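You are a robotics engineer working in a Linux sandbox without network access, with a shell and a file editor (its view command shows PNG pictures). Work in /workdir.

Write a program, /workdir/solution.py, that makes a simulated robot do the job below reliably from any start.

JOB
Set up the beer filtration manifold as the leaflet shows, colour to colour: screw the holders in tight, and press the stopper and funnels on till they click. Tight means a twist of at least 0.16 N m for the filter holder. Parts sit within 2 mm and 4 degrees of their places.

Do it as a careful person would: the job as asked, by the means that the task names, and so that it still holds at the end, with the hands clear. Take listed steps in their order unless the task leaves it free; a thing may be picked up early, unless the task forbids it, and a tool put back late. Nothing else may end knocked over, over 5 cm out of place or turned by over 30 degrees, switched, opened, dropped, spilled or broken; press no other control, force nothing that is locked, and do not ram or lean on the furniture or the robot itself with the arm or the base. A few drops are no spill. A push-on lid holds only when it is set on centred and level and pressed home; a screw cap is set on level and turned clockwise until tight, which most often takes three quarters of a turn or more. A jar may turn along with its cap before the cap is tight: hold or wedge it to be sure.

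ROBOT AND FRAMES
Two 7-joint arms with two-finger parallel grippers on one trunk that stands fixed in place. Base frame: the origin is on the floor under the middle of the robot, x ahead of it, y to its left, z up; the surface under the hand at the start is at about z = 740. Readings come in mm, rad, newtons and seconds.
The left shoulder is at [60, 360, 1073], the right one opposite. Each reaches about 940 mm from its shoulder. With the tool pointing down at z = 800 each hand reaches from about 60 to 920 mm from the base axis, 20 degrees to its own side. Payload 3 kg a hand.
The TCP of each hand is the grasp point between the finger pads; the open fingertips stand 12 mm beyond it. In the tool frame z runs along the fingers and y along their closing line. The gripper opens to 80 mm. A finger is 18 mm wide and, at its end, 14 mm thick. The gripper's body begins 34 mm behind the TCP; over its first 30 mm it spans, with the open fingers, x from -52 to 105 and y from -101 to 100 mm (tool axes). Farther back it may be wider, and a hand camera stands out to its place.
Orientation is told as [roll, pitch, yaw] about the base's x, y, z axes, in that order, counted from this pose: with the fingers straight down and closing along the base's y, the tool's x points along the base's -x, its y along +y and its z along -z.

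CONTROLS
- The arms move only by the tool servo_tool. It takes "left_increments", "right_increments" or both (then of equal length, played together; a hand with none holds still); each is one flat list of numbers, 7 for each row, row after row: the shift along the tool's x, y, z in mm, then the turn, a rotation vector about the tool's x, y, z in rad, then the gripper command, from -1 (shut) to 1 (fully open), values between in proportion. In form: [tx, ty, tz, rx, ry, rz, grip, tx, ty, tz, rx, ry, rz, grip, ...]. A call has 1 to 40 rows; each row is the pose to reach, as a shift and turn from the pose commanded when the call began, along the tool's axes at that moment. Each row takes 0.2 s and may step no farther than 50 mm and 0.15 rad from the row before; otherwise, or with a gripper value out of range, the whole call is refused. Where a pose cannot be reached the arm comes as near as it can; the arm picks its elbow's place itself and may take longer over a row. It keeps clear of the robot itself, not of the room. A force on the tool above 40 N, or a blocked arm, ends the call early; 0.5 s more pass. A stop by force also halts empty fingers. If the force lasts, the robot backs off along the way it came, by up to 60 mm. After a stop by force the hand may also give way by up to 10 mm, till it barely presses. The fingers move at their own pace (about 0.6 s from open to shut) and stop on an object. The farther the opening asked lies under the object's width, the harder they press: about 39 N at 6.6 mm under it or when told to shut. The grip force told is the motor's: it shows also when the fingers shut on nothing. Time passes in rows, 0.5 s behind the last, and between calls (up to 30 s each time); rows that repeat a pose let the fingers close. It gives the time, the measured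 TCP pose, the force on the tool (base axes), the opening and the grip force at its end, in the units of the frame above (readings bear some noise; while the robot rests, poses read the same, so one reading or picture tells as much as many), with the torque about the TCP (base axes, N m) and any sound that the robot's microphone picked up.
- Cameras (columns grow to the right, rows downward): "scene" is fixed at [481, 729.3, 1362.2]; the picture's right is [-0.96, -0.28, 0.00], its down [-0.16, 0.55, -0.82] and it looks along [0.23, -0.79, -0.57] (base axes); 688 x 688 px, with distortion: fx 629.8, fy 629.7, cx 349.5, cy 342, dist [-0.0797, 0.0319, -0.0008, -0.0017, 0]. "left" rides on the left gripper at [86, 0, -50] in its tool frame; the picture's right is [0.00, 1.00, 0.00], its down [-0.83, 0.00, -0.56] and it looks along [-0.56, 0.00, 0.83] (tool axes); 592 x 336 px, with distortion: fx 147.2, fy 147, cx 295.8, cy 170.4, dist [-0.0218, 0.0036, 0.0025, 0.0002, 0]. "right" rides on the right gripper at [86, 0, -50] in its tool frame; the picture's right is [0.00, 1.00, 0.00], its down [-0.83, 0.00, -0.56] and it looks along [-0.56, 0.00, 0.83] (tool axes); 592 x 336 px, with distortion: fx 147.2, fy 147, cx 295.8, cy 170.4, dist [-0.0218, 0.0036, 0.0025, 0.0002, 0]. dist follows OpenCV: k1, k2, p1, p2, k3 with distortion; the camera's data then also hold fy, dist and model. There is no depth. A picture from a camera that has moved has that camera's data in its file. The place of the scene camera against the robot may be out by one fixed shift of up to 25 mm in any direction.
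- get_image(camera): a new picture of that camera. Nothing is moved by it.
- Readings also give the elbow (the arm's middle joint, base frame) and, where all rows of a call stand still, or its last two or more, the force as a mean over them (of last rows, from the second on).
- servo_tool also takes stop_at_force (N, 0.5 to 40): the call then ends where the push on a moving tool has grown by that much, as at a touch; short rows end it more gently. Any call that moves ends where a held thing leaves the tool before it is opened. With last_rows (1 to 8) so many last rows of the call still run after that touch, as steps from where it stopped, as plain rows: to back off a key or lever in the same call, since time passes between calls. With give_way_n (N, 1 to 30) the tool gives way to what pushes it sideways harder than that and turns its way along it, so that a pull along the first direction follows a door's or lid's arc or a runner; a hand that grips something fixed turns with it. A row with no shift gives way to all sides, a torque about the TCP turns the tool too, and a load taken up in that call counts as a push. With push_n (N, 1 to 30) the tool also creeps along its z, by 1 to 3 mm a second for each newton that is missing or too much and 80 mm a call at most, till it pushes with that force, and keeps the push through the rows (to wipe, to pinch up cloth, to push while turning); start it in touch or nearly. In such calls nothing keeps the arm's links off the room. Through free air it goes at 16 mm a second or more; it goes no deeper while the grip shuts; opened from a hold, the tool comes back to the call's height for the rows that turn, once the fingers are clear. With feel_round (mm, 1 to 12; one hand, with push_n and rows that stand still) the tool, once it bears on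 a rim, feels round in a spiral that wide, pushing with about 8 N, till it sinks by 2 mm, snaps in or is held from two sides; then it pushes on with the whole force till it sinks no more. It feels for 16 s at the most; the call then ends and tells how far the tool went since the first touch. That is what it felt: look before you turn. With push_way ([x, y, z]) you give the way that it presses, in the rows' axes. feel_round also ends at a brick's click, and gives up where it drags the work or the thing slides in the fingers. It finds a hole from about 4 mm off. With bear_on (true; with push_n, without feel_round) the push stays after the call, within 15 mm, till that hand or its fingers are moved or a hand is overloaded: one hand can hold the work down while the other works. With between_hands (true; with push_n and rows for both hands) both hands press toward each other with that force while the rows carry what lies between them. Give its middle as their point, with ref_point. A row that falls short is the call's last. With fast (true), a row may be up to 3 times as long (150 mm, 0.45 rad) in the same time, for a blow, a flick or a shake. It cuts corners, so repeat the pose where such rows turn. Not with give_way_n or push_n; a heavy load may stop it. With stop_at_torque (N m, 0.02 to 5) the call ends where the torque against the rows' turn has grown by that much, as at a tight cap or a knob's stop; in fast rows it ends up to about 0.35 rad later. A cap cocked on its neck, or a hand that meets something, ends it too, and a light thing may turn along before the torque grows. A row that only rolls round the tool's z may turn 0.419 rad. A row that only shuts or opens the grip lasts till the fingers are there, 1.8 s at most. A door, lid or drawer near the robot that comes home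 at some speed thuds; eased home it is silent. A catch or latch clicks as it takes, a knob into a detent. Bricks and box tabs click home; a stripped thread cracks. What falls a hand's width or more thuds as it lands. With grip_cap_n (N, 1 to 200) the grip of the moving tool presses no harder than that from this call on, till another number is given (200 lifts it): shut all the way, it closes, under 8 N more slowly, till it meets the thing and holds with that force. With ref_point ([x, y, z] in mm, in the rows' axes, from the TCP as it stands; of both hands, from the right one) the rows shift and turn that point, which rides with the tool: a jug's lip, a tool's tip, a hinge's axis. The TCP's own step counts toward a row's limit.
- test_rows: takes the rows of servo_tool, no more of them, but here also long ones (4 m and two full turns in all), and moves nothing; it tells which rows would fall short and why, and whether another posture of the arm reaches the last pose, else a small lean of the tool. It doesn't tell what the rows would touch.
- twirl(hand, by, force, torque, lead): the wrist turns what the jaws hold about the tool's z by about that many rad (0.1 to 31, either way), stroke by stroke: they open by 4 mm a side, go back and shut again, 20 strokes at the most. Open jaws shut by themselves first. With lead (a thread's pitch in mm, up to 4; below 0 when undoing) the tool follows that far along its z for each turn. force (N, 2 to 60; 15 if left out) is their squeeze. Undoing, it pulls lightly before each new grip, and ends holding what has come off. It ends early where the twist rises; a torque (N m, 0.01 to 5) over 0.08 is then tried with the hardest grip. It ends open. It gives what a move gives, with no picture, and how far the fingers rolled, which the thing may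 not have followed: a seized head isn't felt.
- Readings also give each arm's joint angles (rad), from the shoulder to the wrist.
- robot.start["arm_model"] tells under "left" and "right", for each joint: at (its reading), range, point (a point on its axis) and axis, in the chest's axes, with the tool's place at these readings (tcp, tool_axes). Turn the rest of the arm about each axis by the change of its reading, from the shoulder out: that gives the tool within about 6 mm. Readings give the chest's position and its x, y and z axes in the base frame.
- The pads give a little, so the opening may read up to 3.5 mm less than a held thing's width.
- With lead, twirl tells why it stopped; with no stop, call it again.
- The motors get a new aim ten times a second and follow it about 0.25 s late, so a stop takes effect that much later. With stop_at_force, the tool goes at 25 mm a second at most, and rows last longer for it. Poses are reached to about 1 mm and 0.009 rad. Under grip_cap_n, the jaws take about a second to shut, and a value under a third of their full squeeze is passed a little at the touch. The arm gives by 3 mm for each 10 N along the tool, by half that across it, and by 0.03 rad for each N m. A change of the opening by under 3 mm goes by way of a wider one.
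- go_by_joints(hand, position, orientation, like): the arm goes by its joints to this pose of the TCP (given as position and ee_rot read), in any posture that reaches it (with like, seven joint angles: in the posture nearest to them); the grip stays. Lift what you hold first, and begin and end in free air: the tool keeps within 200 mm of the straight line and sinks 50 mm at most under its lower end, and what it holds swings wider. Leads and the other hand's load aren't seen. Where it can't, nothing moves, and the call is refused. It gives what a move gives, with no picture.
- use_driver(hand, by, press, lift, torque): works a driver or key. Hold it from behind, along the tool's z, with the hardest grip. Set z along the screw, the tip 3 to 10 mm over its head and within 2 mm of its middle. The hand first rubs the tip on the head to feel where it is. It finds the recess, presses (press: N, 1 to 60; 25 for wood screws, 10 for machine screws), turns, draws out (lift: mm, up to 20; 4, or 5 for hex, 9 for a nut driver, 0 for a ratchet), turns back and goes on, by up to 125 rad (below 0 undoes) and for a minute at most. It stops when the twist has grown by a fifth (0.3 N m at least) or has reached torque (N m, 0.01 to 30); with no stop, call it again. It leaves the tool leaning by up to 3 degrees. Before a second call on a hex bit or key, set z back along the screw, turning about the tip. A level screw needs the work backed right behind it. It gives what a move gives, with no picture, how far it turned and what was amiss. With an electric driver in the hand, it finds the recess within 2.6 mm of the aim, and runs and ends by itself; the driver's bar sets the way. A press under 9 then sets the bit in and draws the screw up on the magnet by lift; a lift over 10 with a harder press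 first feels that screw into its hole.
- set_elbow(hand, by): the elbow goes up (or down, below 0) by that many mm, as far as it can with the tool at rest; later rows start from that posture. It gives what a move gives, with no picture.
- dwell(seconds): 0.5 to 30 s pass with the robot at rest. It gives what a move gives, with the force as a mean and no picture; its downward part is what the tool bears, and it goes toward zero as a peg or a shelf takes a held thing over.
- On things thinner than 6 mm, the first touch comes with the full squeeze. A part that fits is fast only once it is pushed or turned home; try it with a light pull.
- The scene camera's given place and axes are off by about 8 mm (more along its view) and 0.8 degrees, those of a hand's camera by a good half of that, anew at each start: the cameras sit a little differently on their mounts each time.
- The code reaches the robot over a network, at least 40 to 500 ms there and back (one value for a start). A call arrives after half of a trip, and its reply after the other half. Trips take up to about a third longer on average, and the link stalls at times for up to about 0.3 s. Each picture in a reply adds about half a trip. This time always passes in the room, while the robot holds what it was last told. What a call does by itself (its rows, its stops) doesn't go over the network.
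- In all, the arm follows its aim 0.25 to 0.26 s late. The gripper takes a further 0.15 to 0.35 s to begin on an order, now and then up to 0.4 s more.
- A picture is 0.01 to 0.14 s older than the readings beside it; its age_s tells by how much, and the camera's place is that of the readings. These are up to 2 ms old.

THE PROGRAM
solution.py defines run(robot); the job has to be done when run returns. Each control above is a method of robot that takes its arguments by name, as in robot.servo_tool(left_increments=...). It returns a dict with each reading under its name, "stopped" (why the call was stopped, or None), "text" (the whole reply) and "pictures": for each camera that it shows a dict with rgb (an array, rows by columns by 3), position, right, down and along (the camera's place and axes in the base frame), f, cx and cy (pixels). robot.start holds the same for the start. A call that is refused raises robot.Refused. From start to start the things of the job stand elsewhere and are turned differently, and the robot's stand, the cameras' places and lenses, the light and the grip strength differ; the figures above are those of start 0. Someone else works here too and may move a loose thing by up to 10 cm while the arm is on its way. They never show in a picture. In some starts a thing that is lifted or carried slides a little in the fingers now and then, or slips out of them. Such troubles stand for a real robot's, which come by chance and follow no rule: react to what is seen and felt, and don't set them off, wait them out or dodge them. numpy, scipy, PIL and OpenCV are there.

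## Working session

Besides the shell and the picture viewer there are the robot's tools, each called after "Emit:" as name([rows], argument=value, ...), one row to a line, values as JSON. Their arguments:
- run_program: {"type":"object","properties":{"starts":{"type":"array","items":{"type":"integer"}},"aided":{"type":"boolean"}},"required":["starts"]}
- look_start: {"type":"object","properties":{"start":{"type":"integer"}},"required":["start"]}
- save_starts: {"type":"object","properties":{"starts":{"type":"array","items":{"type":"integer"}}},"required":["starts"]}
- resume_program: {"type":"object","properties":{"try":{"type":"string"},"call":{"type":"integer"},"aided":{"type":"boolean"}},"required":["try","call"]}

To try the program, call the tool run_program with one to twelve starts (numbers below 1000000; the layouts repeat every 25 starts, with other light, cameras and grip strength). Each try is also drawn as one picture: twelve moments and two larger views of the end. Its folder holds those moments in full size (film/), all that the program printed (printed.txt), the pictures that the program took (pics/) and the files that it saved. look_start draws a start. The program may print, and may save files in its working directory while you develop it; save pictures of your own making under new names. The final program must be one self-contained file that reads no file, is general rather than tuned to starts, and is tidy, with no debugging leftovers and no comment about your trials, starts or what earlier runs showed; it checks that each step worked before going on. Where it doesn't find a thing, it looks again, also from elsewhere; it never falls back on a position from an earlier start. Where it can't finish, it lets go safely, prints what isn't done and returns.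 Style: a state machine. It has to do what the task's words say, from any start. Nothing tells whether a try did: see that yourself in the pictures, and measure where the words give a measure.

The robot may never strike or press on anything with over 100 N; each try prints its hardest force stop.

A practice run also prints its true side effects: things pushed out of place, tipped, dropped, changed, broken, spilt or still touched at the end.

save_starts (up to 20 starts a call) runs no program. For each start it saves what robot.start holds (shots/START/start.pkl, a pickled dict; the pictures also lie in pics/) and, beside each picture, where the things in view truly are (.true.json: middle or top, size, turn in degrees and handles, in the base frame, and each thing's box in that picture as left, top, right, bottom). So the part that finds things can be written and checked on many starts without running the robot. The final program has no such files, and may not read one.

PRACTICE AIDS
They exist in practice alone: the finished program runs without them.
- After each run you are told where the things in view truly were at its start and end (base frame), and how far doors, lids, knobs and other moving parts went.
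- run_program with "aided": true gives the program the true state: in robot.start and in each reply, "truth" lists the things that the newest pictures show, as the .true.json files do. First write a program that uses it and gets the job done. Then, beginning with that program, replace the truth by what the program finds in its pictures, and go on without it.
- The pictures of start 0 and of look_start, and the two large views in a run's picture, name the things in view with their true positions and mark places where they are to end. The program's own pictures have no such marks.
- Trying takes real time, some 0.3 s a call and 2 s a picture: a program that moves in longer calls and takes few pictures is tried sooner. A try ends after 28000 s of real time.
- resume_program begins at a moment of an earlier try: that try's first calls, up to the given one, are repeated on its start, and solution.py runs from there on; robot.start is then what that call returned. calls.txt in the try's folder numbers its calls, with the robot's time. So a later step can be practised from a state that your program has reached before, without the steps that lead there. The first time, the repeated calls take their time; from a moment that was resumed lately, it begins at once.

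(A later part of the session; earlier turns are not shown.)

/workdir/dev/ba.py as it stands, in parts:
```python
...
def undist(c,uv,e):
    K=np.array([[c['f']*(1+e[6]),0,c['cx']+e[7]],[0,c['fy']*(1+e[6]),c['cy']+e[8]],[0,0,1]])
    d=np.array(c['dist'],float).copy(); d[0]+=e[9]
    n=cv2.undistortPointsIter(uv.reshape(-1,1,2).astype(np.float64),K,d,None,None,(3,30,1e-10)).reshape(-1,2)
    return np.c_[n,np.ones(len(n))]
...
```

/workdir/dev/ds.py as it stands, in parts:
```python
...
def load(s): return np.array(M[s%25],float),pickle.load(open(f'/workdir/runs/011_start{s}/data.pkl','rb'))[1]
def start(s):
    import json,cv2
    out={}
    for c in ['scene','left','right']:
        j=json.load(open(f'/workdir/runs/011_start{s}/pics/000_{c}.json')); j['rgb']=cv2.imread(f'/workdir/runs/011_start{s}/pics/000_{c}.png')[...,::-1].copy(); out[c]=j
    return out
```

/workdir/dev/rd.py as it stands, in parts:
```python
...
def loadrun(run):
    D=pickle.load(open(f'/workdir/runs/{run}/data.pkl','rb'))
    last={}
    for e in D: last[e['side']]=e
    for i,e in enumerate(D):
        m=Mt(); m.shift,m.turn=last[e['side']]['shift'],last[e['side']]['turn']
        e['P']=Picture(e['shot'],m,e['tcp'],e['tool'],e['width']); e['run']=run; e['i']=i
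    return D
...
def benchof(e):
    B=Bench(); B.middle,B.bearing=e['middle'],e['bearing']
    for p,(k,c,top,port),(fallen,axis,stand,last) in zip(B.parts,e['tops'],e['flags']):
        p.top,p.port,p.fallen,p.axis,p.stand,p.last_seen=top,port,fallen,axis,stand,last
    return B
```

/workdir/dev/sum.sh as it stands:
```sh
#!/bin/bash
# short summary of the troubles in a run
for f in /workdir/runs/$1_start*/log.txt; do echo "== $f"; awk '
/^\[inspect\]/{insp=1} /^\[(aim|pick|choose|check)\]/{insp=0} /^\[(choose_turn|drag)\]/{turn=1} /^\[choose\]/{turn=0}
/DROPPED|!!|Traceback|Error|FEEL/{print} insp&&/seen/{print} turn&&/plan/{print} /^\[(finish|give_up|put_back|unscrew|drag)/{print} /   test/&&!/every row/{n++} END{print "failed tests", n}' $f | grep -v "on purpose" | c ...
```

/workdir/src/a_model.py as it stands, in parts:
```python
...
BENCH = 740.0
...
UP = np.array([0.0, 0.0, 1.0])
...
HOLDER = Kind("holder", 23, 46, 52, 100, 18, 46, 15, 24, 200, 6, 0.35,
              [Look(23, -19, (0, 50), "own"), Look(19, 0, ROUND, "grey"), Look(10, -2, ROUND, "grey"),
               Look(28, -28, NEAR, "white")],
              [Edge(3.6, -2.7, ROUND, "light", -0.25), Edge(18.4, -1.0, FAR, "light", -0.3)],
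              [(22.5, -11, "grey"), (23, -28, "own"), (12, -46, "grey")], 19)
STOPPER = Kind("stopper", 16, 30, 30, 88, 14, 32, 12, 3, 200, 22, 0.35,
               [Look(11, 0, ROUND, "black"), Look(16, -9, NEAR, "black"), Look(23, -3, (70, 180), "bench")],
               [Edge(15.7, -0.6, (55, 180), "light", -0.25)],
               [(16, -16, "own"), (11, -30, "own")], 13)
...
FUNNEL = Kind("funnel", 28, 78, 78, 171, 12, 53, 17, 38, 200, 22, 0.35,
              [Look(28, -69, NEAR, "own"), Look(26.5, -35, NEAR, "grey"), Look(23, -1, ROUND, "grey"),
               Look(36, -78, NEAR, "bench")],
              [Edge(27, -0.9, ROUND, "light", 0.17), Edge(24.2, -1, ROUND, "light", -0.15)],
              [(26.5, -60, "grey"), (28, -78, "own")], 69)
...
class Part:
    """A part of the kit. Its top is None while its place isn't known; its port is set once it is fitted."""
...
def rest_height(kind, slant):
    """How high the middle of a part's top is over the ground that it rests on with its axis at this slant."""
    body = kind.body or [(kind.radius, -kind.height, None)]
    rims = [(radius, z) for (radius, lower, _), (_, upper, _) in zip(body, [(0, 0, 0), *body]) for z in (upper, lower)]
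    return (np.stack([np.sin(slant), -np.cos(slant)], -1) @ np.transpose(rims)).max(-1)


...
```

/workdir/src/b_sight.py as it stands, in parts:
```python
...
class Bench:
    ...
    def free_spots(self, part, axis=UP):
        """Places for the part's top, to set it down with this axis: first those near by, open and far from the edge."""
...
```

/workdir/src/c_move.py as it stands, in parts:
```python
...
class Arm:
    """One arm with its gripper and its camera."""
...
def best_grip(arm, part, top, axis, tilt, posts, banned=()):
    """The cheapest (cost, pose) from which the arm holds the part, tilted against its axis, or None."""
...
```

```bash
cd /workdir; dev/sum.sh 038 170 | grep -v "^failed" | awk '/^==/{n=0} n++<24'
```

```text
== /workdir/runs/038_start1/log.txt
   DROPPED blue holder 0.41 [486.4 279.8 885.3] ([506.0, 299.0, 769.0], 0)
   seen blue holder 0.60 at [428.3 295.4 774.2] [[-0.85, 0.06, 0.52]] true-d [19.7 -1.4] top-d 20.8 tilt 59 [448.0, 294.0, 760.0] cd [-0.1  0.1  2.3]
   plan blue holder left c27.9 pick [442.3 294.5 770.2] y-0.07 t0.30 place [420.5  10.1 770.2] y-3.14 t0.30
   seen blue holder 0.60 at [434.1  11.  774.2] [[0.86, 0.03, 0.52]] true-d [-20.1   0. ] top-d 20.8 tilt 59 [414.0, 11.0, 760.0] cd [ 0.4 -0.8  2.3]
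   plan blue holder left c51.7 pick [420.9  10.4 770.4] y-3.10 t0.07 place [412.8  37.2 772.8] y-2.20 t1.10
   !! Trouble the left arm was stopped: stopped in row 10 (left hand): the held thing left the tool; the commanded pose is now the measured one
   seen blue holder 0.63 at [441.9 -45.8 764.4] [[0.99, -0.14, 0.05]] true-d [-23.9   4.8] top-d 29.6 tilt 90 [418.0, -41.0, 763.0] cd [ 1.2 -1.6  0.2]
   plan stopper right c17.6 pick [412.  -84.2 770. ] y1.26 t0.00 place [379.9  40.2 770. ] y0.47 t0.00
   plan stopper right c18.3 pick [410.8 -81.2 770. ] y1.26 t0.00 place [379.9  40.2 770. ] y0.47 t0.00
   plan blue holder right c5.7 pick [427.1 -43.7 767.6] y-0.14 t-0.00 place [387.6 -49.8 767.6] y0.00 t0.00
   seen blue holder 0.62 at [402.  -48.8 763.8] [[1.0, 0.0, 0.03]] true-d [-24.   -0.2] top-d 30.2 tilt 90 [378.0, -49.0, 763.0] cd [1.  0.2 0.1]
   plan blue holder right c28.8 pick [385.8 -48.8 767.2] y3.14 t0.30 place [386.4 -49.8 767.2] y3.14 t0.30
   seen blue holder 0.58 at [403.7 -61.5 765.5] [[0.99, -0.06, 0.09]] true-d [-24.7   1.5] top-d 29.5 tilt 89 [379.0, -60.0, 763.0] cd [ 1.8 -0.1  0.4]
   plan blue holder right c28.5 pick [387.6 -60.5 768. ] y3.08 t0.30 place [386.4 -49.8 767.9] y3.14 t0.30
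   seen blue holder 0.60 at [403.2 -49.9 763.6] [[1.0, 0.01, 0.02]] true-d [-24.2  -0.1] top-d 31.4 tilt 89 [379.0, -50.0, 763.0] cd [ 1.3 -0.2  0.1]
   plan blue holder right c28.8 pick [387.1 -50.1 767.1] y3.16 t0.30 place [386.4 -49.8 767.1] y3.14 t0.30
   seen blue holder 0.59 at [402.6 -48.7 764.6] [[1.0, 0.02, 0.06]] true-d [-23.6  -0.3] top-d 30.4 tilt 89 [379.0, -49.0, 763.0] cd [ 0.6 -0.2  0.3]
   plan blue holder right c28.8 pick [386.4 -49.  767.6] y3.16 t0.30 place [386.4 -49.8 767.5] y3.14 t0.30
   seen blue holder 0.62 at [404.3 -48.6 764.7] [[1.0, 0.04, 0.06]] true-d [-24.3  -1.4] top-d 30.3 tilt 89 [380.0, -50.0, 763.0] cd [1.4 0.4 0.3]
   plan blue holder right c28.9 pick [388.2 -49.3 767.6] y3.18 t0.30 place [386.4 -49.8 767.6] y3.14 t0.30
   seen blue holder 0.60 at [401.8 -49.3 764.8] [[1.0, -0.03, 0.06]] true-d [-23.8   0.3] top-d 30.2 tilt 89 [378.0, -49.0, 763.0] cd [0.9 0.4 0.3]
   plan blue holder right c28.6 pick [385.7 -48.8 767.6] y3.11 t0.30 place [386.4 -49.8 767.6] y3.14 t0.30
   seen blue holder 0.57 at [402.4 -51.2 764.6] [[1.0, -0.01, 0.06]] true-d [-23.4   1.2] top-d 30.4 tilt 89 [379.0, -50.0, 763.0] cd [ 0.4 -1.   0.3]
== /workdir/runs/038_start10/log.txt
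   DROPPED blue holder 0.12 [715.  353.2 885. ] ([716.0, 353.0, 787.0], 0)
   seen blue holder 0.58 at [716.8 352.9 810.2] [[0.0, 0.0, 1.0]] true-d [-0.8  0.1] top-d -0.2 tilt 0 [716.0, 353.0, 787.0] cd [ 0.8 -0.1  0.2]
   DROPPED red holder 0.34 [670.5 185.3 902.9] ([663.0, 220.0, 761.0], 59)
   seen red holder 0.70 at [683.3 225.9 775.1] [[0.8, 0.26, 0.54]] true-d [-20.3  -5.9] top-d 23.9 tilt 59 [663.0, 220.0, 761.0] cd [ 1.9 -0.1  1.7]
   plan red holder left c4.8 pick [668.6 221.1 800.2] y-1.26 t0.00 place [712.1 209.4 800.2] y-1.26 t0.00
[drag] t431 #193 red holder  left
   seen red holder 0.70 at [660.2 253.7 775.7] [[0.46, 0.69, 0.56]] true-d [-11.2 -16.7] top-d 18.3 tilt 59 [649.0, 237.0, 761.0] cd [0.7 0.8 1.8]
   plan red holder left c19.4 pick [654.3 244.9 770.9] y0.99 t0.48 place [527.9  70.7 774.5] y-0.31 t-0.50
   seen red holder 0.80 at [530.2  69.6 786.2] [[0.0, 0.0, 1.0]] true-d [-0.2 -0.6] top-d -0.2 tilt 0 [530.0, 69.0, 763.0] cd [0.2 0.6 0.2]
   DROPPED stopper 0.40 [737.7  -1.7 886.5] ([738.0, -2.0, 755.0], 0)
   seen stopper 0.83 at [737.7  -1.7 769.8] [[0.0, 0.0, 1.0]] true-d [ 0.3 -0.3] top-d 0.2 tilt 0 [738.0, -2.0, 755.0] cd [-0.3  0.3 -0.2]
   DROPPED blue funnel 0.21 [550.6 277.2 944.9] ([571.0, 224.0, 768.0], 91)
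   seen blue funnel 0.81 at [581.  188.4 769.4] [[0.3, -0.96, 0.02]] true-d [-10.   35.6] top-d 29.6 tilt 91 [571.0, 224.0, 768.0] cd [-1.5  1.6  0.7]
   plan blue funnel right c57.0 pick [576.4 203.3 772.8] y1.87 t-0.35 place [526.  220.6 802.4] y2.98 t1.20
   seen blue funnel 0.70 at [530.3 221.2 818.9] [[0.0, 0.0, 1.0]] true-d [ 0.7 -0.2] top-d -0.9 tilt 0 [531.0, 221.0, 779.0] cd [-0.7  0.2  0.9]
   DROPPED red funnel 0.64 [680.8  -7.7 944.3] ([797.0, -68.0, 768.0], 91)
   seen red funnel 0.85 at [757.6 -68.1 766.5] [[-1.0, 0.01, -0.03]] true-d [39.4  0.1] top-d 39.5 tilt 91 [797.0, -68.0, 768.0] cd [-0.4 -0.4 -0.3]
   plan red funnel right c10.3 pick [789.8 -67.6 809.6] y0.63 t-0.30 place [778.2 -24.1 809.6] y0.63 t-0.30
[drag] t1477 #647 red funnel  right
   seen red funnel 0.84 at [748.1 -70.8 767.8] [[-0.99, 0.1, -0.0]] true-d [36.9 -3.2] top-d 39.2 tilt 91 [785.0, -74.0, 768.0] cd [ 1.9 -0.8 -0. ]
   plan red funnel right c10.2 pick [780.1 -73.3 810.1] y0.63 t-0.30 place [791.8 -29.8 810.1] y0.63 t-0.30
[drag] t1560 #685 red funnel  right
   seen red funnel 0.82 at [754.3 -52.3 769.1] [[-1.0, 0.09, 0.01]] true-d [38.7 -1.7] top-d 35.9 tilt 91 [793.0, -54.0, 768.0] cd [ 0.2 -1.9  0.7]
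== /workdir/runs/038_start14/log.txt
   DROPPED blue holder 0.57 [650.6 200.2 884.7] ([650.0, 189.0, 763.0], 0)
   seen blue holder 0.81 at [650.3 189.4 786. ] [[0.0, 0.0, 1.0]] true-d [-0.3 -0.4] top-d -0.0 tilt 0 [650.0, 189.0, 763.0] cd [0.3 0.4 0. ]
   DROPPED red holder 0.12 [705.3 214.5 904.4] ([610.0, 85.0, 817.0], 0)
   seen red holder 0.76 at [711.6 -20.3 741.1] [[-0.0, -0.0, -1.0]] true-d [0.4 1.3] top-d 44.9 tilt 180 [712.0, -19.0, 763.0] cd [-0.4 -1.3  1.1]
   plan red holder right c23.6 pick [710.5 -19.8 766.9] y2.67 t0.30 place [481.1 140.5 765.8] y0.47 t0.30
   seen red holder 0.75 at [481.3 138.7 740.2] [[-0.0, -0.0, -1.0]] true-d [-0.3  0.3] top-d 45.8 tilt 180 [481.0, 139.0, 763.0] cd [ 0.3 -0.3  0.2]
   plan red holder left c33.1 pick [480.4 135.8 764.8] y-1.88 t0.84 place [479.  140.  769.8] y0.00 t-0.53
   seen red holder 0.62 at [500.4 138.3 764.1] [[1.0, 0.03, 0.04]] true-d [-23.4  -0.3] top-d 25.9 tilt 90 [477.0, 138.0, 763.0] cd [ 0.5 -0.5  0.2]
   plan red holder left c3.7 pick [485.5 137.8 767.5] y0.03 t0.00 place [488.  140.  767.5] y0.00 t0.00
   !! Trouble the red holder didn't come up
   seen red holder 0.61 at [504.9 142.6 764.6] [[1.0, 0.06, 0.06]] true-d [-23.9  -0.6] top-d 25.4 tilt 90 [481.0, 142.0, 763.0] cd [ 0.9 -0.8  0.3]
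   plan red holder left c19.5 pick [489.9 141.7 767.7] y-3.08 t0.00 place [488.  140.  767.7] y-3.14 t0.00
   seen red holder 0.64 at [503.8 140.  765.1] [[1.0, -0.01, 0.08]] true-d [-23.8  -0. ] top-d 24.9 tilt 90 [480.0, 140.0, 763.0] cd [0.8 0.1 0.3]
   plan red holder left c3.6 pick [488.8 140.1 767.9] y-0.01 t0.00 place [488.  140.  767.9] y0.00 t0.00
   seen red holder 0.68 at [502.2 141.1 765. ] [[1.0, 0.02, 0.07]] true-d [-24.2  -1.1] top-d 25.0 tilt 90 [478.0, 140.0, 763.0] cd [1.3 0.5 0.3]
   plan red holder left c3.6 pick [487.2 140.7 767.9] y0.02 t0.00 place [488.  140.  767.9] y0.00 t0.00
   seen red holder 0.64 at [501.1 139.8 763.4] [[1.0, 0.01, 0.02]] true-d [-23.1  -0.8] top-d 26.6 tilt 90 [478.0, 139.0, 763.0] cd [0.1 0.6 0.1]
   plan red holder left c3.6 pick [486.1 139.7 767.2] y0.01 t0.00 place [488.  140.  767.2] y0.00 t0.00
   seen red holder 0.65 at [503.4 141.5 764.4] [[1.0, 0.04, 0.05]] true-d [-23.4  -1.5] top-d 25.6 tilt 90 [480.0, 140.0, 763.0] cd [0.4 0.6 0.3]
   plan red holder left c3.7 pick [488.4 140.9 767.7] y0.04 t0.00 place [488.  140.  767.6] y0.00 t0.00
   seen red holder 0.62 at [501.4 139.1 763.1] [[1.0, -0.02, 0.0]] true-d [-23.4   1.9] top-d 26.9 tilt 90 [478.0, 141.0, 763.0] cd [ 0.4 -1.5  0.1]
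   plan red holder left c19.7 pick [486.4 139.4 767.1] y-3.16 t0.00 place [488. 140. 767.] y-3.14 t0.00
   seen red holder 0.61 at [504.7 138.5 764.5] [[1.0, -0.01, 0.05]] true-d [-23.7   0.5] top-d 25.5 tilt 90 [481.0, 139.0, 763.0] cd [ 0.8 -0.3  0.3]
== /workdir/runs/038_start15/log.txt
   DROPPED blue holder 0.10 [739.8 404.6 885.2] ([739.0, 405.0, 787.0], 0)
   seen blue holder 0.85 at [739.1 404.8 810.8] [[0.0, 0.0, 1.0]] true-d [-0.1  0.2] top-d -0.8 tilt 0 [739.0, 405.0, 787.0] cd [ 0.1 -0.2  0.8]
   DROPPED red holder 0.15 [762.5 290.8 884.5] ([706.0, 205.0, 761.0], 59)
   seen red holder 0.84 at [693.2 188.9 777.3] [[-0.48, -0.65, 0.59]] true-d [12.8 16.1] top-d 19.7 tilt 59 [706.0, 205.0, 761.0] cd [-1.7 -1.2  2.7]
   plan red holder left c17.4 pick [700.9 200.8 803.5] y0.00 t0.30 place [745.9 200.8 803.5] y0.00 t0.30
[drag] t365 #180 red holder  left
   seen red holder 0.74 at [723.9 185.2 774.6] [[-0.06, -0.85, 0.53]] true-d [ 2.1 19.8] top-d 21.4 tilt 59 [726.0, 205.0, 761.0] cd [-0.8 -0.3  1.4]
   plan red holder left c6.6 pick [724.9 200.8 799.8] y-0.47 t0.00 place [763.9 223.3 799.8] y-0.47 t0.00
[drag] t441 #222 red holder  left
   seen red holder 0.70 at [778.  219.6 775.9] [[0.73, -0.39, 0.56]] true-d [-18.    9.4] top-d 24.1 tilt 59 [760.0, 229.0, 760.0] cd [ 1.2 -0.4  2.9]
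   plan red funnel left c2.3 pick [744.  134.2 813. ] y-0.16 t0.00 place [600.  330.2 813. ] y0.00 t0.00
   plan red funnel left c2.5 pick [745.4 122.9 813. ] y-0.16 t0.00 place [600.  330.2 813. ] y0.00 t0.00
   plan red holder left c2.9 pick [767.  225.5 771.4] y-0.49 t0.00 place [536.7 240.2 771.4] y0.00 t0.00
   seen red holder 0.72 at [548.6 240.1 774.5] [[0.85, 0.01, 0.53]] true-d [-20.6  -0.1] top-d 25.5 tilt 59 [528.0, 240.0, 760.0] cd [ 1.1 -0.1  2.4]
   plan red holder left c44.1 pick [536.7 240.  770.5] y-3.13 t-0.21 place [529.6 237.3 773.8] y-1.73 t0.80
   seen red holder 0.81 at [529.  240.9 786.7] [[0.0, 0.0, 1.0]] true-d [-0.   0.1] top-d -0.7 tilt 0 [529.0, 241.0, 763.0] cd [ 0.  -0.1  0.7]
   !! Trouble the left arm was stopped: stopped in row 9 (left hand): the held thing left the tool; the commanded pose is now the measured one
   seen red holder 0.67 at [538.1 304.4 764.2] [[0.12, 0.99, 0.04]] true-d [ -3.1 -23.4] top-d 30.8 tilt 90 [535.0, 281.0, 763.0] cd [0.3 0.6 0.2]
   plan red holder left c23.5 pick [536.1 288.4 767.4] y-1.69 t0.30 place [536.9 240.2 767.3] y-3.14 t0.30
   seen red holder 0.68 at [553.8 238.2 765.5] [[1.0, -0.05, 0.08]] true-d [-23.8   1.8] top-d 28.5 tilt 90 [530.0, 240.0, 763.0] cd [ 0.9 -0.7  0.7]
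   plan red holder left c1.8 pick [538.9 239.  768.3] y-0.05 t0.00 place [538.  240.2 767.9] y0.00 t0.00
   seen red holder 0.71 at [552.7 250.8 764.1] [[1.0, 0.04, 0.04]] true-d [-23.7  -0.8] top-d 30.9 tilt 89 [529.0, 250.0, 763.0] cd [ 0.7 -0.   0.2]
   plan red holder left c1.9 pick [537.7 250.3 767.5] y0.04 t0.00 place [538.1 240.2 767.5] y0.00 t0.00
== /workdir/runs/038_start19/log.txt
   DROPPED blue holder 0.53 [611.4 299.5 885.4] ([598.0, 340.0, 769.0], 0)
   seen blue holder 0.66 at [721.9 280.4 763. ] [[0.81, -0.59, -0.0]] true-d [-18.9  13.6] top-d 32.0 tilt 90 [703.0, 294.0, 763.0] cd [ 0.3 -0.1  0. ]
   plan blue holder left c12.2 pick [710.7 288.5 766.8] y-0.63 t0.30 place [489.3 150.  766.8] y0.00 t0.30
   seen blue holder 0.67 at [502.5 142.9 765. ] [[1.0, -0.01, 0.07]] true-d [-23.5   0.1] top-d 28.0 tilt 90 [479.0, 143.0, 763.0] cd [0.5 0.1 0.4]
   plan blue holder left c3.5 pick [487.5 143.  767.9] y-0.01 t0.00 place [488.1 150.  767.8] y0.00 t0.00
   seen blue holder 0.64 at [504.1 153.4 765.7] [[1.0, 0.0, 0.1]] true-d [-24.1   0.6] top-d 28.3 tilt 90 [480.0, 154.0, 763.0] cd [ 1.2 -0.6  0.5]
   plan blue holder left c3.4 pick [489.2 153.4 768.3] y0.00 t0.00 place [488.1 150.  768.2] y0.00 t0.00
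   seen blue holder 0.63 at [502.8 158.3 766. ] [[0.99, -0.01, 0.11]] true-d [-23.8   0.7] top-d 29.0 tilt 89 [479.0, 159.0, 763.0] cd [ 1.  -0.5  0.5]
   plan blue holder left c3.3 pick [487.9 158.4 768.4] y-0.01 t0.00 place [488.1 150.  768.3] y0.00 t0.00
   seen blue holder 0.59 at [504.4 150.4 764.9] [[1.0, -0.01, 0.07]] true-d [-24.4   0.6] top-d 30.1 tilt 89 [480.0, 151.0, 763.0] cd [ 1.5 -0.4  0.3]
   plan blue holder left c3.4 pick [489.5 150.5 767.9] y-0.01 t0.00 place [488.1 150.  767.8] y0.00 t0.00
   seen blue holder 0.64 at [501.4 150.4 763.9] [[1.0, 0.02, 0.03]] true-d [-23.4  -0.4] top-d 31.1 tilt 89 [478.0, 150.0, 763.0] cd [ 0.4 -0.2  0.2]
   plan blue holder left c3.5 pick [486.4 150.  767.5] y0.02 t-0.00 place [488.1 150.  767.3] y0.00 t0.00
   seen blue holder 0.66 at [502.6 148.9 765.3] [[1.0, -0.02, 0.08]] true-d [-23.6   1.1] top-d 29.7 tilt 89 [479.0, 150.0, 763.0] cd [ 0.7 -0.6  0.4]
   plan blue holder left c3.4 pick [487.7 149.3 768. ] y-0.02 t-0.00 place [488.1 150.  768. ] y0.00 t0.00
   seen blue holder 0.62 at [501.6 149.5 764.3] [[1.0, -0.01, 0.04]] true-d [-23.6   0.5] top-d 30.7 tilt 89 [478.0, 150.0, 763.0] cd [ 0.6 -0.3  0.2]
   plan blue holder left c3.4 pick [486.6 149.6 767.6] y-0.01 t0.00 place [488.1 150.  767.6] y0.00 t0.00
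   seen blue holder 0.63 at [503.9 148.2 765.7] [[0.99, -0.03, 0.1]] true-d [-22.9   1.8] top-d 29.3 tilt 89 [481.0, 150.0, 763.0] cd [ 0.  -1.1  0.4]
   plan blue holder left c3.4 pick [489.  148.7 768.2] y-0.03 t0.00 place [488.1 150.  768.2] y0.00 t0.00
   seen blue holder 0.61 at [504.6 150.4 764.5] [[1.0, -0.0, 0.06]] true-d [-23.6  -0.4] top-d 30.5 tilt 89 [481.0, 150.0, 763.0] cd [0.7 0.5 0.2]
   plan blue holder left c28.6 pick [488.5 150.5 767.5] y-3.15 t0.30 place [486.9 150.  767.5] y-3.14 t0.30
   seen blue holder 0.62 at [503.5 148.9 765. ] [[1.0, -0.03, 0.07]] true-d [-23.5   1.1] top-d 30.0 tilt 89 [480.0, 150.0, 763.0] cd [ 0.5 -0.4  0.3]
   plan blue holder left c3.4 pick [488.5 149.3 767.9] y-0.03 t0.00 place [488.1 150.  767.9] y0.00 t0.00
== /workdir/runs/038_start7/log.txt
   DROPPED blue holder 0.44 [632.9 201.8 885.8] ([633.0, 199.0, 764.0], 10)
   !! Stuck not found: blue holder, lid
[give_up] t277 #124 blue holder blue right
```

```bash
cd /workdir && grep -n "   test\|plan blue" runs/038_start19/log.txt | cut -c1-210 | head -40; cat dev/p_reach.py | head -40; sed -n 1,60p dev/v5.py
```

```text
51:   plan blue holder left c0.9 pick [612.  429.8 789. ] y0.00 t0.00 place [610.2 184.8 837. ] y-0.16 t0.00
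58:   plan blue holder left c0.9 pick [612.1 428.5 789. ] y0.00 t0.00 place [610.2 184.8 837. ] y-0.16 t0.00
101:   test every row is in reach None
102:   plan blue holder left c12.2 pick [710.7 288.5 766.8] y-0.63 t0.30 place [489.3 150.  766.8] y0.00 t0.30
140:   test every row is in reach None
141:   plan blue holder left c3.5 pick [487.5 143.  767.9] y-0.01 t0.00 place [488.1 150.  767.8] y0.00 t0.00
179:   test every row is in reach None
180:   plan blue holder left c3.4 pick [489.2 153.4 768.3] y0.00 t0.00 place [488.1 150.  768.2] y0.00 t0.00
221:   test every row is in reach None
222:   plan blue holder left c3.3 pick [487.9 158.4 768.4] y-0.01 t0.00 place [488.1 150.  768.3] y0.00 t0.00
263:   test every row is in reach None
264:   plan blue holder left c3.4 pick [489.5 150.5 767.9] y-0.01 t0.00 place [488.1 150.  767.8] y0.00 t0.00
304:   test every row is in reach None
305:   plan blue holder left c3.5 pick [486.4 150.  767.5] y0.02 t-0.00 place [488.1 150.  767.3] y0.00 t0.00
342:   test every row is in reach None
343:   plan blue holder left c3.4 pick [487.7 149.3 768. ] y-0.02 t-0.00 place [488.1 150.  768. ] y0.00 t0.00
382:   test every row is in reach None
383:   plan blue holder left c3.4 pick [486.6 149.6 767.6] y-0.01 t0.00 place [488.1 150.  767.6] y0.00 t0.00
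419:   test every row is in reach None
420:   plan blue holder left c3.4 pick [489.  148.7 768.2] y-0.03 t0.00 place [488.1 150.  768.2] y0.00 t0.00
457:   test left hand would fall short: row 4, 5, 6, 7, 8, 9, 10, 11, 12, 13, 14, 15, 16, 17, 18, 19, 20, 21, 22, 23, 24 (row 4: joint 7 at its end (1 is at the s 'row 4, 5, 6, 7, 8, 9, 10, 11, 12, 13, 1
458:   test left hand would fall short: row 4, 5, 6, 7, 8, 9, 10, 11, 12, 13, 14, 15, 16, 17, 18, 19, 20, 21, 22, 23, 24 (row 4: joint 7 at its end (1 is at the s 'row 4, 5, 6, 7, 8, 9, 10, 11, 12, 13, 1
459:   test left hand would fall short: row 4, 5, 6, 7, 8, 9, 10, 11, 12, 13, 14, 15, 16, 17, 18, 19, 20, 21, 22, 23, 24 (row 4: joint 7 at its end (1 is at the s 'row 4, 5, 6, 7, 8, 9, 10, 11, 12, 13, 1
460:   test left hand would fall short: row 4, 5, 6, 7, 8, 9, 10, 11, 12, 13, 14, 15, 16, 17, 18, 19, 20, 21, 22, 23, 24 (row 4: joint 7 at its end (1 is at the s 'row 4, 5, 6, 7, 8, 9, 10, 11, 12, 13, 1
461:   test left hand would fall short: row 4, 5, 6, 7, 8, 9, 10, 11, 12, 13, 14, 15, 16, 17, 18, 19, 20, 21, 22, 23, 24 (row 4: joint 7 at its end (1 is at the s 'row 4, 5, 6, 7, 8, 9, 10, 11, 12, 13, 1
462:   test left hand would fall short: row 13, 14, 15, 16, 17, 18, 19, 20, 21, 22, 23, 24 (row 13: joint 2, 7 at its end (1 is at the shoulder); short by 3.0 mm  'row 13, 14, 15, 16, 17, 18, 19, 20, 21,
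463:   test left hand would fall short: row 13, 14, 15, 16, 17, 18, 19, 20, 21, 22, 23, 24 (row 13: joint 2, 7 at its end (1 is at the shoulder); short by 3.0 mm  'row 13, 14, 15, 16, 17, 18, 19, 20, 21,
464:   test left hand would fall short: row 4, 5, 6, 7, 8, 9, 10, 11, 12, 13, 14, 15, 16, 17, 18, 19, 20, 21, 22, 23, 24 (row 4: joint 7 at its end (1 is at the s 'row 4, 5, 6, 7, 8, 9, 10, 11, 12, 13, 1
465:   test left hand would fall short: row 4, 5, 6, 7, 8, 9, 10, 11, 12, 13, 14, 15, 16, 17, 18, 19, 20, 21, 22, 23, 24 (row 4: joint 7 at its end (1 is at the s 'row 4, 5, 6, 7, 8, 9, 10, 11, 12, 13, 1
466:   test left hand would fall short: row 13, 14, 15, 16, 17, 18, 19, 20, 21, 22, 23, 24 (row 13: joint 2, 7 at its end (1 is at the shoulder); short by 1.0 mm  'row 13, 14, 15, 16, 17, 18, 19, 20, 21,
467:   test left hand would fall short: row 4, 5, 6, 7, 8, 9, 10, 11, 12, 13, 14, 15, 16, 17, 18, 19, 20, 21, 22, 23, 24 (row 4: joint 7 at its end (1 is at the s 'row 4, 5, 6, 7, 8, 9, 10, 11, 12, 13, 1
468:   test left hand would fall short: row 13, 14, 15, 16, 17, 18, 19, 20, 21, 22, 23, 24 (row 13: joint 2, 7 at its end (1 is at the shoulder); short by 8.0 mm  'row 13, 14, 15, 16, 17, 18, 19, 20, 21,
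469:   test left hand would fall short: row 4, 5, 6, 7, 8, 9, 10, 11, 12, 13, 14, 15, 16, 17, 18, 19, 20, 21, 22, 23, 24 (row 4: joint 7 at its end (1 is at the s 'row 4, 5, 6, 7, 8, 9, 10, 11, 12, 13, 1
470:   test left hand would fall short: row 4, 5, 6, 7, 8, 9, 10, 11, 12, 13, 14, 15, 16, 17, 18, 19, 20, 21, 22, 23, 24 (row 4: joint 7 at its end (1 is at the s 'row 4, 5, 6, 7, 8, 9, 10, 11, 12, 13, 1
471:   test left hand would fall short: row 13, 14, 15, 16, 17, 18, 19, 20, 21, 22, 23, 24 (row 13: joint 2, 7 at its end (1 is at the shoulder); short by 15.0 mm 'row 13, 14, 15, 16, 17, 18, 19, 20, 21,
472:   test left hand would fall short: row 4, 5, 6, 7, 8, 9, 10, 11, 12, 13, 14, 15, 16, 17, 18, 19, 20, 21, 22, 23, 24 (row 4: joint 7 at its end (1 is at the s 'row 4, 5, 6, 7, 8, 9, 10, 11, 12, 13, 1
473:   test left hand would fall short: row 4, 5, 6, 7, 8, 9, 10, 11, 12, 13, 14, 15, 16, 17, 18, 19, 20, 21, 22, 23, 24 (row 4: joint 7 at its end (1 is at the s 'row 4, 5, 6, 7, 8, 9, 10, 11, 12, 13, 1
474:   test left hand would fall short: row 13, 14, 15, 16, 17, 18, 19, 20, 21, 22, 23, 24 (row 13: joint 2, 7 at its end (1 is at the shoulder); short by 12.0 mm 'row 13, 14, 15, 16, 17, 18, 19, 20, 21,
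475:   test every row is in reach None
476:   plan blue holder left c28.6 pick [488.5 150.5 767.5] y-3.15 t0.30 place [486.9 150.  767.5] y-3.14 t0.30
def run(robot):
    _G['log'] = open('log.txt', 'w')
    job = Job(robot); arm = job.arms[0]
    for j in robot.start['arm_model']['left']['joints'] if 'joints' in robot.start['arm_model']['left'] else []: _log(j['range'])
    _log(robot.start['arm_model']['left'])
    first = True
    for x, y in [(400, 300), (400, 0), (620, 300), (620, 0), (750, 200)]:
        p = np.array([x, y, 770.]); ahead = heading(p - arm.shoulder)
        arm.move(Pose(np.array([x, y, 1000.]), ahead, 0)) if x < 700 else None
        _log('at', x, y)
        for tilt in (-0.8, -0.5, 0.5, 0.8, 1.1):
            line = ''
            for d in np.arange(-3.2, 1.61, 0.4):
                goal = Pose(p, ahead + d, tilt); start = arm.angles; axes = tool_axes(*start)
                turn = np.r_[goal.yaw, goal.tilt, 0] - start; rows = []
                mid = np.r_[p[:2], 880] - arm.position
                for u in (0.25, 0.5, 0.75, 1):
                    rows += [*(u * mid @ axes), *Rotation.from_matrix(axes.T @ tool_axes(*(start + u * turn))).as_rotvec(), 1]
                rows += [*((p - arm.position) @ axes), *rows[-4:]]
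                r = robot.test_rows(left_increments=[float(v) for v in rows])
                ok = 'short' not in r['text'].split('\n')[0] or 'no row' in r['text']
                if first or (not ok and np.random.rand() < 0.15): _log('   ', round(d, 1), tilt, r['text'][:300].replace('\n', ' | '), list(r) if first else ''); first = False
                line += ('o' if ok else 'X') + ('.' if arm.reaches(goal) else 's') + ' '
            _log(f'{tilt:5}', line)
from rd import *
ims=[]
for s,k,ref in ((12,'disc',(613,-272,753)),(11,'gasket',(704,-228,750))):
    D=loadrun(f'014_start{s}'); ref=np.array(ref,float)
    es=[e for e in D if any(np.linalg.norm((t-ref)[:2])<3 for t in tops(e,k))]
    print([ (t['centre'],t['tilt'],t['foot_top_z'],t['size']) for t in es[0]['truth'] if NM.get(t['name'])==k or 'board' in t['name']],[e['state'] for e in es][:12])
    for e in es[:8]: ims.append(crop(e,ref,65,330)[0])
mont(ims,'a.png',4,1)
```

```bash
cd /workdir && ls runs | grep -E "^0(2[0-9]|30)" | tr '\n' ' '; grep -l "^at " runs/*/log.txt; f=$(grep -l "^at " runs/*/log.txt | tail -1); grep -v "^    " $f | cut -c1-900 | head -60
```

```text
020_start0 021_start3 021_start4 022_start3 022_start4 022_start5 023_start3 023_start4 023_start5 024_start3 024_start4 024_start5 025_start1 025_start10 025_start11 025_start12 025_start15 025_start16 025_start21 025_start9 026_start13 026_start2 026_start23 026_start24 027_start13 027_start23 027_start7 027_start8 028_start5 029_start5 030_start13 030_start23 030_start7 030_start8 runs/020_start0/log.txt
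{'at': [0.38554, -0.1206, 0.09512, 2.24764, 0.01344, 1.01439, 0.47281], 'range': [[-2.86234, 2.86234], [-1.72788, 1.72788], [-2.86234, 2.86234], [0.10472, 3.03687], [-2.86234, 2.86234], [-0.57596, 3.12414], [-3.64774, 2.07694]], 'point': [[60.0, 360.0, 0.0], [60.0, 360.0, 0.0], [24.8, 374.3, 313.7], [97.4, 336.4, 323.6], [425.9, 167.1, 190.8], [425.9, 167.1, 190.8], [504.2, 127.0, 83.7]], 'axis': [[0.0, 0.0, -1.0], [0.376, 0.9266, 0.0], [0.1115, -0.0453, -0.9927], [0.4617, 0.887, 0.0114], [-0.7559, 0.3867, 0.5283], [0.4554, 0.8903, 0.0], [0.0001, -0.0001, 1.0]], 'slides': [False, False, False, False, False, False, False], 'tcp': [504.2, 127.0, -16.3], 'tool_axes': [[-1.0, 0.0, 0.0001], [0.0, 1.0, 0.0001], [-0.0001, 0.0001, -1.0]]}
at 400 300
 -0.8 X. o. o. o. o. o. o. o. X. o. o. o. o. 
 -0.5 X. o. o. o. o. o. o. o. o. o. o. o. o. 
  0.5 o. o. o. o. o. o. o. o. o. o. o. o. o. 
  0.8 X. o. o. o. o. o. o. o. o. o. o. o. o. 
  1.1 X. o. o. o. o. o. o. o. o. o. o. o. o. 
at 400 0
 -0.8 X. o. o. o. o. o. o. o. o. o. o. o. o. 
 -0.5 X. o. o. o. o. o. o. o. o. o. o. o. o. 
  0.5 o. o. o. o. o. o. o. X. o. o. o. o. o. 
  0.8 o. o. o. o. o. o. X. X. X. o. o. o. o. 
  1.1 X. o. o. o. o. o. X. X. X. o. o. o. o. 
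at 620 300
 -0.8 X. o. o. o. o. o. o. o. o. o. o. o. o. 
 -0.5 X. o. o. o. o. o. o. o. o. o. o. o. o. 
  0.5 o. o. o. o. o. o. o. o. o. o. o. o. o. 
  0.8 o. o. o. o. o. o. o. o. o. o. o. o. o. 
  1.1 X. o. o. o. o. o. o. o. os o. o. o. o. 
at 620 0
 -0.8 Xs Xs os o. o. o. o. o. o. o. o. X. X. 
 -0.5 X. o. o. o. o. o. o. o. o. o. o. o. o. 
  0.5 o. o. o. o. o. o. o. o. o. o. o. o. o. 
  0.8 o. o. o. X. X. X. Xs Xs Xs Xs os o. o. 
  1.1 X. X. X. X. X. X. Xs Xs Xs Xs Xs o. o. 
at 750 200
 -0.8 Xs Xs Xs os o. o. o. o. o. o. o. o. o. 
 -0.5 Xs Xs os o. o. o. o. o. o. o. o. o. o. 
  0.5 o. o. o. o. o. o. o. Xs Xs Xs o. o. o. 
  0.8 o. o. o. o. o. o. Xs Xs Xs Xs Xs o. o. 
  1.1 X. o. o. o. o. Xs Xs Xs Xs Xs Xs Xs o. 
```

```bash
cd /workdir && cat dev/rd.py | head -60; python - <<'EOF'
import pickle,glob
s=pickle.load(open(sorted(glob.glob('/workdir/shots/*/start.pkl'))[0],'rb'))
import pprint; pprint.pprint(s['arm_model'],width=200)
EOF
```

```text
import pickle,glob,sys,numpy as np,cv2
src=''.join(open('/workdir/src/'+f).read() for f in('a_model.py','b_sight.py','c_move.py'))
exec(compile(src,'src','exec'))
from mont import mont
np.set_printoptions(precision=2,suppress=True,linewidth=200)
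NM={'filter holder':'holder','filter funnel':'funnel','funnel lid':'lid','rubber stopper':'stopper','sintered disc':'disc','gasket ring':'gasket'}
KINDS={k.name:k for k in(HOLDER,STOPPER,DISC,GASKET,FUNNEL,LID)}
class Mt: pass
def loadrun(run):
    D=pickle.load(open(f'/workdir/runs/{run}/data.pkl','rb'))
    last={}
    for e in D: last[e['side']]=e
    for i,e in enumerate(D):
        m=Mt(); m.shift,m.turn=last[e['side']]['shift'],last[e['side']]['turn']
        e['P']=Picture(e['shot'],m,e['tcp'],e['tool'],e['width']); e['run']=run; e['i']=i
    return D
def tops(e,name):
    return [np.r_[t['centre'][:2],t['foot_top_z'][1]] for t in e['truth'] if NM.get(t['name'])==name]
def crop(e,top,half=40,size=240,label=None):
    P=e['P']; c=P.project(top[None])[0]; r=half*P.shot['f']/np.linalg.norm(P.origin-top)*1.1
    A=np.array([[size/2/r,0,size/2-c[0]*size/2/r],[0,size/2/r,size/2-c[1]*size/2/r]])
    im=cv2.warpAffine(P.shot['rgb'][...,::-1].copy(),A,(size,size),flags=cv2.INTER_CUBIC)
    cv2.putText(im,label or f"{e['run'][9:]}/{e['i']} {e['state']}",(3,12),0,0.42,(0,255,255),1)
    return im,A
def benchof(e):
    B=Bench(); B.middle,B.bearing=e['middle'],e['bearing']
    for p,(k,c,top,port),(fallen,axis,stand,last) in zip(B.parts,e['tops'],e['flags']):
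        p.top,p.port,p.fallen,p.axis,p.stand,p.last_seen=top,port,fallen,axis,stand,last
    return B
{'left': {'at': [0.38554, -0.1206, 0.09512, 2.24764, 0.01344, 1.01439, 0.47281],
          'axis': [[0.0, 0.0, -1.0], [0.376, 0.9266, 0.0], [0.1115, -0.0453, -0.9927], [0.4617, 0.887, 0.0114], [-0.7559, 0.3867, 0.5283], [0.4554, 0.8903, 0.0], [0.0001, -0.0001, 1.0]],
          'point': [[60.0, 360.0, 0.0], [60.0, 360.0, 0.0], [24.8, 374.3, 313.7], [97.4, 336.4, 323.6], [425.9, 167.1, 190.8], [425.9, 167.1, 190.8], [504.2, 127.0, 83.7]],
          'range': [[-2.86234, 2.86234], [-1.72788, 1.72788], [-2.86234, 2.86234], [0.10472, 3.03687], [-2.86234, 2.86234], [-0.57596, 3.12414], [-3.64774, 2.07694]],
          'slides': [False, False, False, False, False, False, False],
          'tcp': [504.2, 127.0, -16.3],
          'tool_axes': [[-1.0, 0.0, 0.0001], [0.0, 1.0, 0.0001], [-0.0001, 0.0001, -1.0]]},
 'right': {'at': [0.14137, -0.31416, 0.13893, 2.53719, 0.05411, 0.91665, 0.24068],
           'axis': [[0.0, 0.0, 1.0], [-0.1409, 0.99, 0.0], [-0.306, -0.0435, 0.951], [-0.27, 0.9619, -0.0428], [0.7706, 0.1892, -0.6086], [-0.2384, 0.9712, 0.0], [-0.0002, 0.0, -1.0]],
           'point': [[60.0, -360.0, 0.0], [60.0, -360.0, 0.0], [-36.7, -373.8, 300.5], [38.6, -351.5, 325.8], [382.2, -262.6, 157.5], [382.2, -262.6, 157.5], [467.6, -241.6, 50.4]],
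           'range': [[-2.86234, 2.86234], [-1.72788, 1.72788], [-2.86234, 2.86234], [0.10472, 3.03687], [-2.86234, 2.86234], [-0.57596, 3.12414], [-3.64774, 2.07694]],
           'slides': [False, False, False, False, False, False, False],
           'tcp': [467.6, -241.6, -49.6],
           'tool_axes': [[-1.0, 0.0, 0.0002], [0.0, 1.0, 0.0], [-0.0002, 0.0, -1.0]]}}
```

```bash
cd /workdir/dev && cat > w3.py <<'EOF'
from rd import *
class R:
    start=pickle.load(open(sorted(glob.glob('/workdir/shots/*/start.pkl'))[0],'rb'))
arms=[Arm(R,'left'),Arm(R,'right')]
D=loadrun('038_start19'); e=[e for e in D if e['state']=='pick'][-2]; B=benchof(e)
part=next(p for p in B.parts if p.toppled); print(part,part.top,part.axis,B.middle)
posts=B.posts([part])
for arm in arms:
    for t in np.outer(np.arange(0.4,1.25,0.1),(-1,1)).ravel():
        pick=best_grip(arm,part,part.top,part.axis,t,posts)
        places=[best_grip(arm,part,s,UP,t,posts) for s in B.free_spots(part)[::2]]
        print(arm.side,round(t,1),pick and (round(pick[0],1),round(pick[1].yaw,2),round(pick[1].tilt,2)),[p and round(p[1].yaw,1) for p in places])
print([s[:2]-B.middle for s in B.free_spots(part)[::2]])
EOF
OMP_NUM_THREADS=1 python w3.py | sed 's/np.float64//g'
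```

```text
blue holder [504.64 150.43 764.52] [ 1.   -0.    0.06] [610.06  89.84]
left -0.4 None [(-0.2), (-0.2), (-0.5), (0.3), (-0.3), (0.3), (0.0), (-0.5)]
left 0.4 None [(-0.2), (-0.2), (-0.3), (-0.2), (-3.0), (0.0), (0.0), (-0.5)]
left -0.5 None [(-0.2), (-0.3), (-0.5), (0.3), (-0.3), (0.3), (0.0), (-0.5)]
left 0.5 None [(-0.2), (-0.2), (-0.3), (-0.2), (-3.0), (0.0), (0.2), (-0.5)]
left -0.6 None [(-0.2), (-0.3), (0.0), (0.3), (-0.3), (0.3), (0.0), (-0.5)]
left 0.6 None [(-0.2), (-0.2), (-0.3), (-0.2), (-3.0), (0.0), (0.2), (-0.5)]
left -0.7 None [None, None, None, None, None, None, None, None]
left 0.7 None [(-0.2), (-0.2), (-0.3), (-0.2), (-2.8), (0.0), (-0.9), (-0.3)]
left -0.8 None [None, None, None, None, None, None, None, None]
left 0.8 None [(-2.5), (0.5), (-0.3), (-1.1), (-2.8), (0.0), None, (0.0)]
left -0.9 None [None, None, None, None, None, None, None, None]
left 0.9 None [(-2.5), (-2.2), (-0.3), None, (-2.8), (0.0), None, (0.0)]
left -1.0 None [None, None, None, None, None, None, None, None]
left 1.0 None [(-2.5), (-2.2), (0.5), None, (-2.7), (0.0), None, (-1.9)]
left -1.1 None [None, None, None, None, None, None, None, None]
left 1.1 None [(-2.5), (-2.2), (-1.9), None, (-2.7), (1.1), None, (-2.0)]
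left -1.2 ((3.9), (-0.0), (0.32)) [None, None, None, None, None, None, None, None]
left 1.2 None [None, None, None, None, None, None, None, None]
right -0.4 None [(0.5), (0.9), (0.5), (0.3), (0.2), None, (0.2), (0.3)]
right 0.4 None [(0.0), (0.2), (0.5), (3.3), (2.5), None, (2.8), (0.3)]
right -0.5 None [(0.5), (0.8), (0.5), (0.3), (0.2), None, (0.2), (0.3)]
right 0.5 None [(-0.2), (-0.2), (0.5), (3.5), (2.5), None, (3.1), (0.3)]
right -0.6 None [(0.5), (0.8), (0.5), (1.7), (0.2), None, (0.2), (0.3)]
right 0.6 None [(-0.2), (-0.3), (0.3), (3.5), (2.4), None, (3.1), (0.3)]
right -0.7 None [None, None, None, None, None, None, None, None]
right 0.7 None [(-0.2), (-0.3), (0.0), None, (2.4), None, (3.1), (0.3)]
right -0.8 None [None, None, None, None, None, None, None, None]
right 0.8 None [(2.4), (-0.5), (-0.2), None, (2.4), None, None, (0.3)]
right -0.9 None [None, None, None, None, None, None, None, None]
right 0.9 None [(2.4), (3.8), (-0.2), None, (2.4), None, None, (0.0)]
right -1.0 None [None, None, None, None, None, None, None, None]
right 1.0 None [(2.5), (3.8), (-0.2), None, (2.4), None, None, (-0.9)]
right -1.1 None [None, None, None, None, None, None, None, None]
right 1.1 None [(3.1), (3.8), (3.1), None, (2.5), None, None, (1.6)]
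right -1.2 ((4.6), (-0.0), (0.32)) [None, None, None, None, None, None, None, None]
right 1.2 None [None, None, None, None, None, None, None, None]
[array([-129.93,   60.15]), array([-129.9 ,   90.15]), array([-164.93,   60.19]), array([-94.79, 180.11]), array([-94.97,  30.11]), array([-129.66,  300.15]), array([-94.83, 150.11]), array([-130.21, -179.85])]
```

```bash
cd /workdir && for k in stopper holder funnel; do echo $k; grep -h "seen.*$k.*\[\[" runs/0{2,3}*/log.txt | grep -o "tilt [0-9]*" | sort | uniq -c | sort -k3 -n | awk '{printf "%s:%s ", $3,$1} END{print ""}'; done; grep -h -A12 "seen stopper.*\[\[.*tilt [5-9][0-9]\|seen stopper.*\[\[.*tilt 1[0-9][0-9]" runs/0{2,3}*/log.txt | grep "seen stopper\|plan stopper" | cut -c1-170 | head -30
```

```text
stopper
0:14 
holder
0:28 59:18 89:19 90:24 180:8 
funnel
0:17 81:1 83:3 85:7 87:1 91:89 
```

```bash
cd /workdir/dev && cat > w4.py <<'EOF'
from rd import *
import time
class R:
    start=pickle.load(open(sorted(glob.glob('/workdir/shots/*/start.pkl'))[0],'rb'))
arm=Arm(R,'left'); posts=np.array([[2000,0,1,750.]])
for kind in (HOLDER,STOPPER,FUNNEL):
  for s0 in (1.03,1.22,1.57,3.14):
    part=Part(kind); part.fallen=True; part.axis=np.array([np.sin(s0),0,np.cos(s0)]); part.top=np.r_[450,250,BENCH+rest_height(kind,s0)]
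    out=[]
    for s1 in (0,1.03,1.22,1.57,1.77):
        if s1>=s0: continue
        ax=np.array([np.sin(s1),0,np.cos(s1)]); goal=np.r_[450,250,BENCH+rest_height(kind,s1)]
        t0=time.time()
        ok=[round(t,1) for t in np.arange(-3.1,3.11,0.1) if best_grip(arm,part,part.top,part.axis,t,posts) and best_grip(arm,part,goal,ax,t,posts)]
        out.append(f'{s1}: {[float(x) for x in ok]}')
    print(kind.name,s0,' | '.join(out),round(time.time()-t0,2))
EOF
OMP_NUM_THREADS=1 python w4.py
```

```text
holder 1.03 0: [-0.6, -0.5, -0.4, -0.3, -0.2, -0.1, 0.0, 0.5, 0.6, 0.7, 0.8, 0.9, 1.0, 1.1] 0.22
holder 1.22 0: [-0.6, -0.5, -0.4, -0.3, -0.2, 0.7, 0.8, 0.9, 1.0, 1.1] | 1.03: [-1.6, -1.5, -1.4, -1.3, -1.2, -1.1, -1.0, -0.9, -0.8, -0.7, -0.6, -0.5, -0.4, -0.3, -0.2, 0.7, 0.8, 0.9, 1.0, 1.1, 1.2, 1.3, 1.4, 1.5, 1.6, 1.7, 1.8, 1.9, 2.0, 2.1] 0.15
holder 1.57 0: [-0.6, -0.5, 1.0, 1.1] | 1.03: [-1.6, -1.5, -1.4, -1.3, -1.2, -1.1, -1.0, -0.9, -0.8, -0.7, -0.6, -0.5, 1.0, 1.1, 1.2, 1.3, 1.4, 1.5, 1.6, 1.7, 1.8, 1.9, 2.0, 2.1] | 1.22: [-1.8, -1.7, -1.6, -1.5, -1.4, -1.3, -1.2, -1.1, -1.0, -0.9, -0.8, -0.7, -0.6, -0.5, 1.0, 1.1, 1.2, 1.3, 1.4, 1.5, 1.6, 1.7, 1.8, 1.9, 2.0, 2.1, 2.2, 2.3] 0.14
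holder 3.14 0: [] | 1.03: [] | 1.22: [] | 1.57: [-2.1, 2.6] | 1.77: [-2.3, -2.2, -2.1, 2.6, 2.7, 2.8] 0.18
stopper 1.03 0: [-0.5, -0.4, -0.3, -0.2, -0.1, 0.5, 0.6, 0.7, 0.8, 0.9, 1.0] 0.21
stopper 1.22 0: [-0.5, -0.4, -0.3, 0.7, 0.8, 0.9, 1.0] | 1.03: [-1.5, -1.4, -1.3, -1.2, -1.1, -1.0, -0.9, -0.8, -0.7, -0.6, -0.5, -0.4, -0.3, 0.7, 0.8, 0.9, 1.0, 1.1, 1.2, 1.3, 1.4, 1.5, 1.6, 1.7, 1.8, 1.9, 2.0] 0.13
stopper 1.57 0: [] | 1.03: [-1.5, -1.4, -1.3, -1.2, -1.1, -1.0, -0.9, -0.8, -0.7, -0.6, 1.1, 1.2, 1.3, 1.4, 1.5, 1.6, 1.7, 1.8, 1.9, 2.0] | 1.22: [-1.7, -1.6, -1.5, -1.4, -1.3, -1.2, -1.1, -1.0, -0.9, -0.8, -0.7, -0.6, 1.1, 1.2, 1.3, 1.4, 1.5, 1.6, 1.7, 1.8, 1.9, 2.0, 2.1, 2.2] 0.13
stopper 3.14 0: [] | 1.03: [] | 1.22: [] | 1.57: [] | 1.77: [] 0.24
funnel 1.03 0: [-0.9, -0.8, -0.7, -0.6, -0.5, -0.4, -0.3, -0.2, -0.1, 0.0, 0.1, 0.2, 0.3, 0.4, 0.5, 0.6, 0.7, 0.8, 0.9, 1.0, 1.1, 1.2] 0.14
funnel 1.22 0: [-0.9, -0.8, -0.7, -0.6, -0.5, -0.4, -0.3, -0.2, -0.1, 0.0, 0.5, 0.6, 0.7, 0.8, 0.9, 1.0, 1.1, 1.2] | 1.03: [-1.9, -1.8, -1.7, -1.6, -1.5, -1.4, -1.3, -1.2, -1.1, -1.0, -0.9, -0.8, -0.7, -0.6, -0.5, -0.4, -0.3, -0.2, -0.1, 0.0, 0.5, 0.6, 0.7, 0.8, 0.9, 1.0, 1.1, 1.2, 1.3, 1.4, 1.5, 1.6, 1.7, 1.8, 1.9, 2.0, 2.1, 2.2] 0.12
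funnel 1.57 0: [-0.9, -0.8, -0.7, -0.6, -0.5, 1.0, 1.1, 1.2] | 1.03: [-1.9, -1.8, -1.7, -1.6, -1.5, -1.4, -1.3, -1.2, -1.1, -1.0, -0.9, -0.8, -0.7, -0.6, -0.5, 1.0, 1.1, 1.2, 1.3, 1.4, 1.5, 1.6, 1.7, 1.8, 1.9, 2.0, 2.1, 2.2] | 1.22: [-2.0, -1.9, -1.8, -1.7, -1.6, -1.5, -1.4, -1.3, -1.2, -1.1, -1.0, -0.9, -0.8, -0.7, -0.6, -0.5, 1.0, 1.1, 1.2, 1.3, 1.4, 1.5, 1.6, 1.7, 1.8, 1.9, 2.0, 2.1, 2.2, 2.3, 2.4] 0.12
funnel 3.14 0: [] | 1.03: [] | 1.22: [-1.9, 2.3, 2.4] | 1.57: [-2.2, -2.1, -2.0, -1.9, 2.3, 2.4, 2.5, 2.6, 2.7] | 1.77: [-2.4, -2.3, -2.2, -2.1, -2.0, -1.9, 2.3, 2.4, 2.5, 2.6, 2.7, 2.8, 2.9, 3.0] 0.12
```

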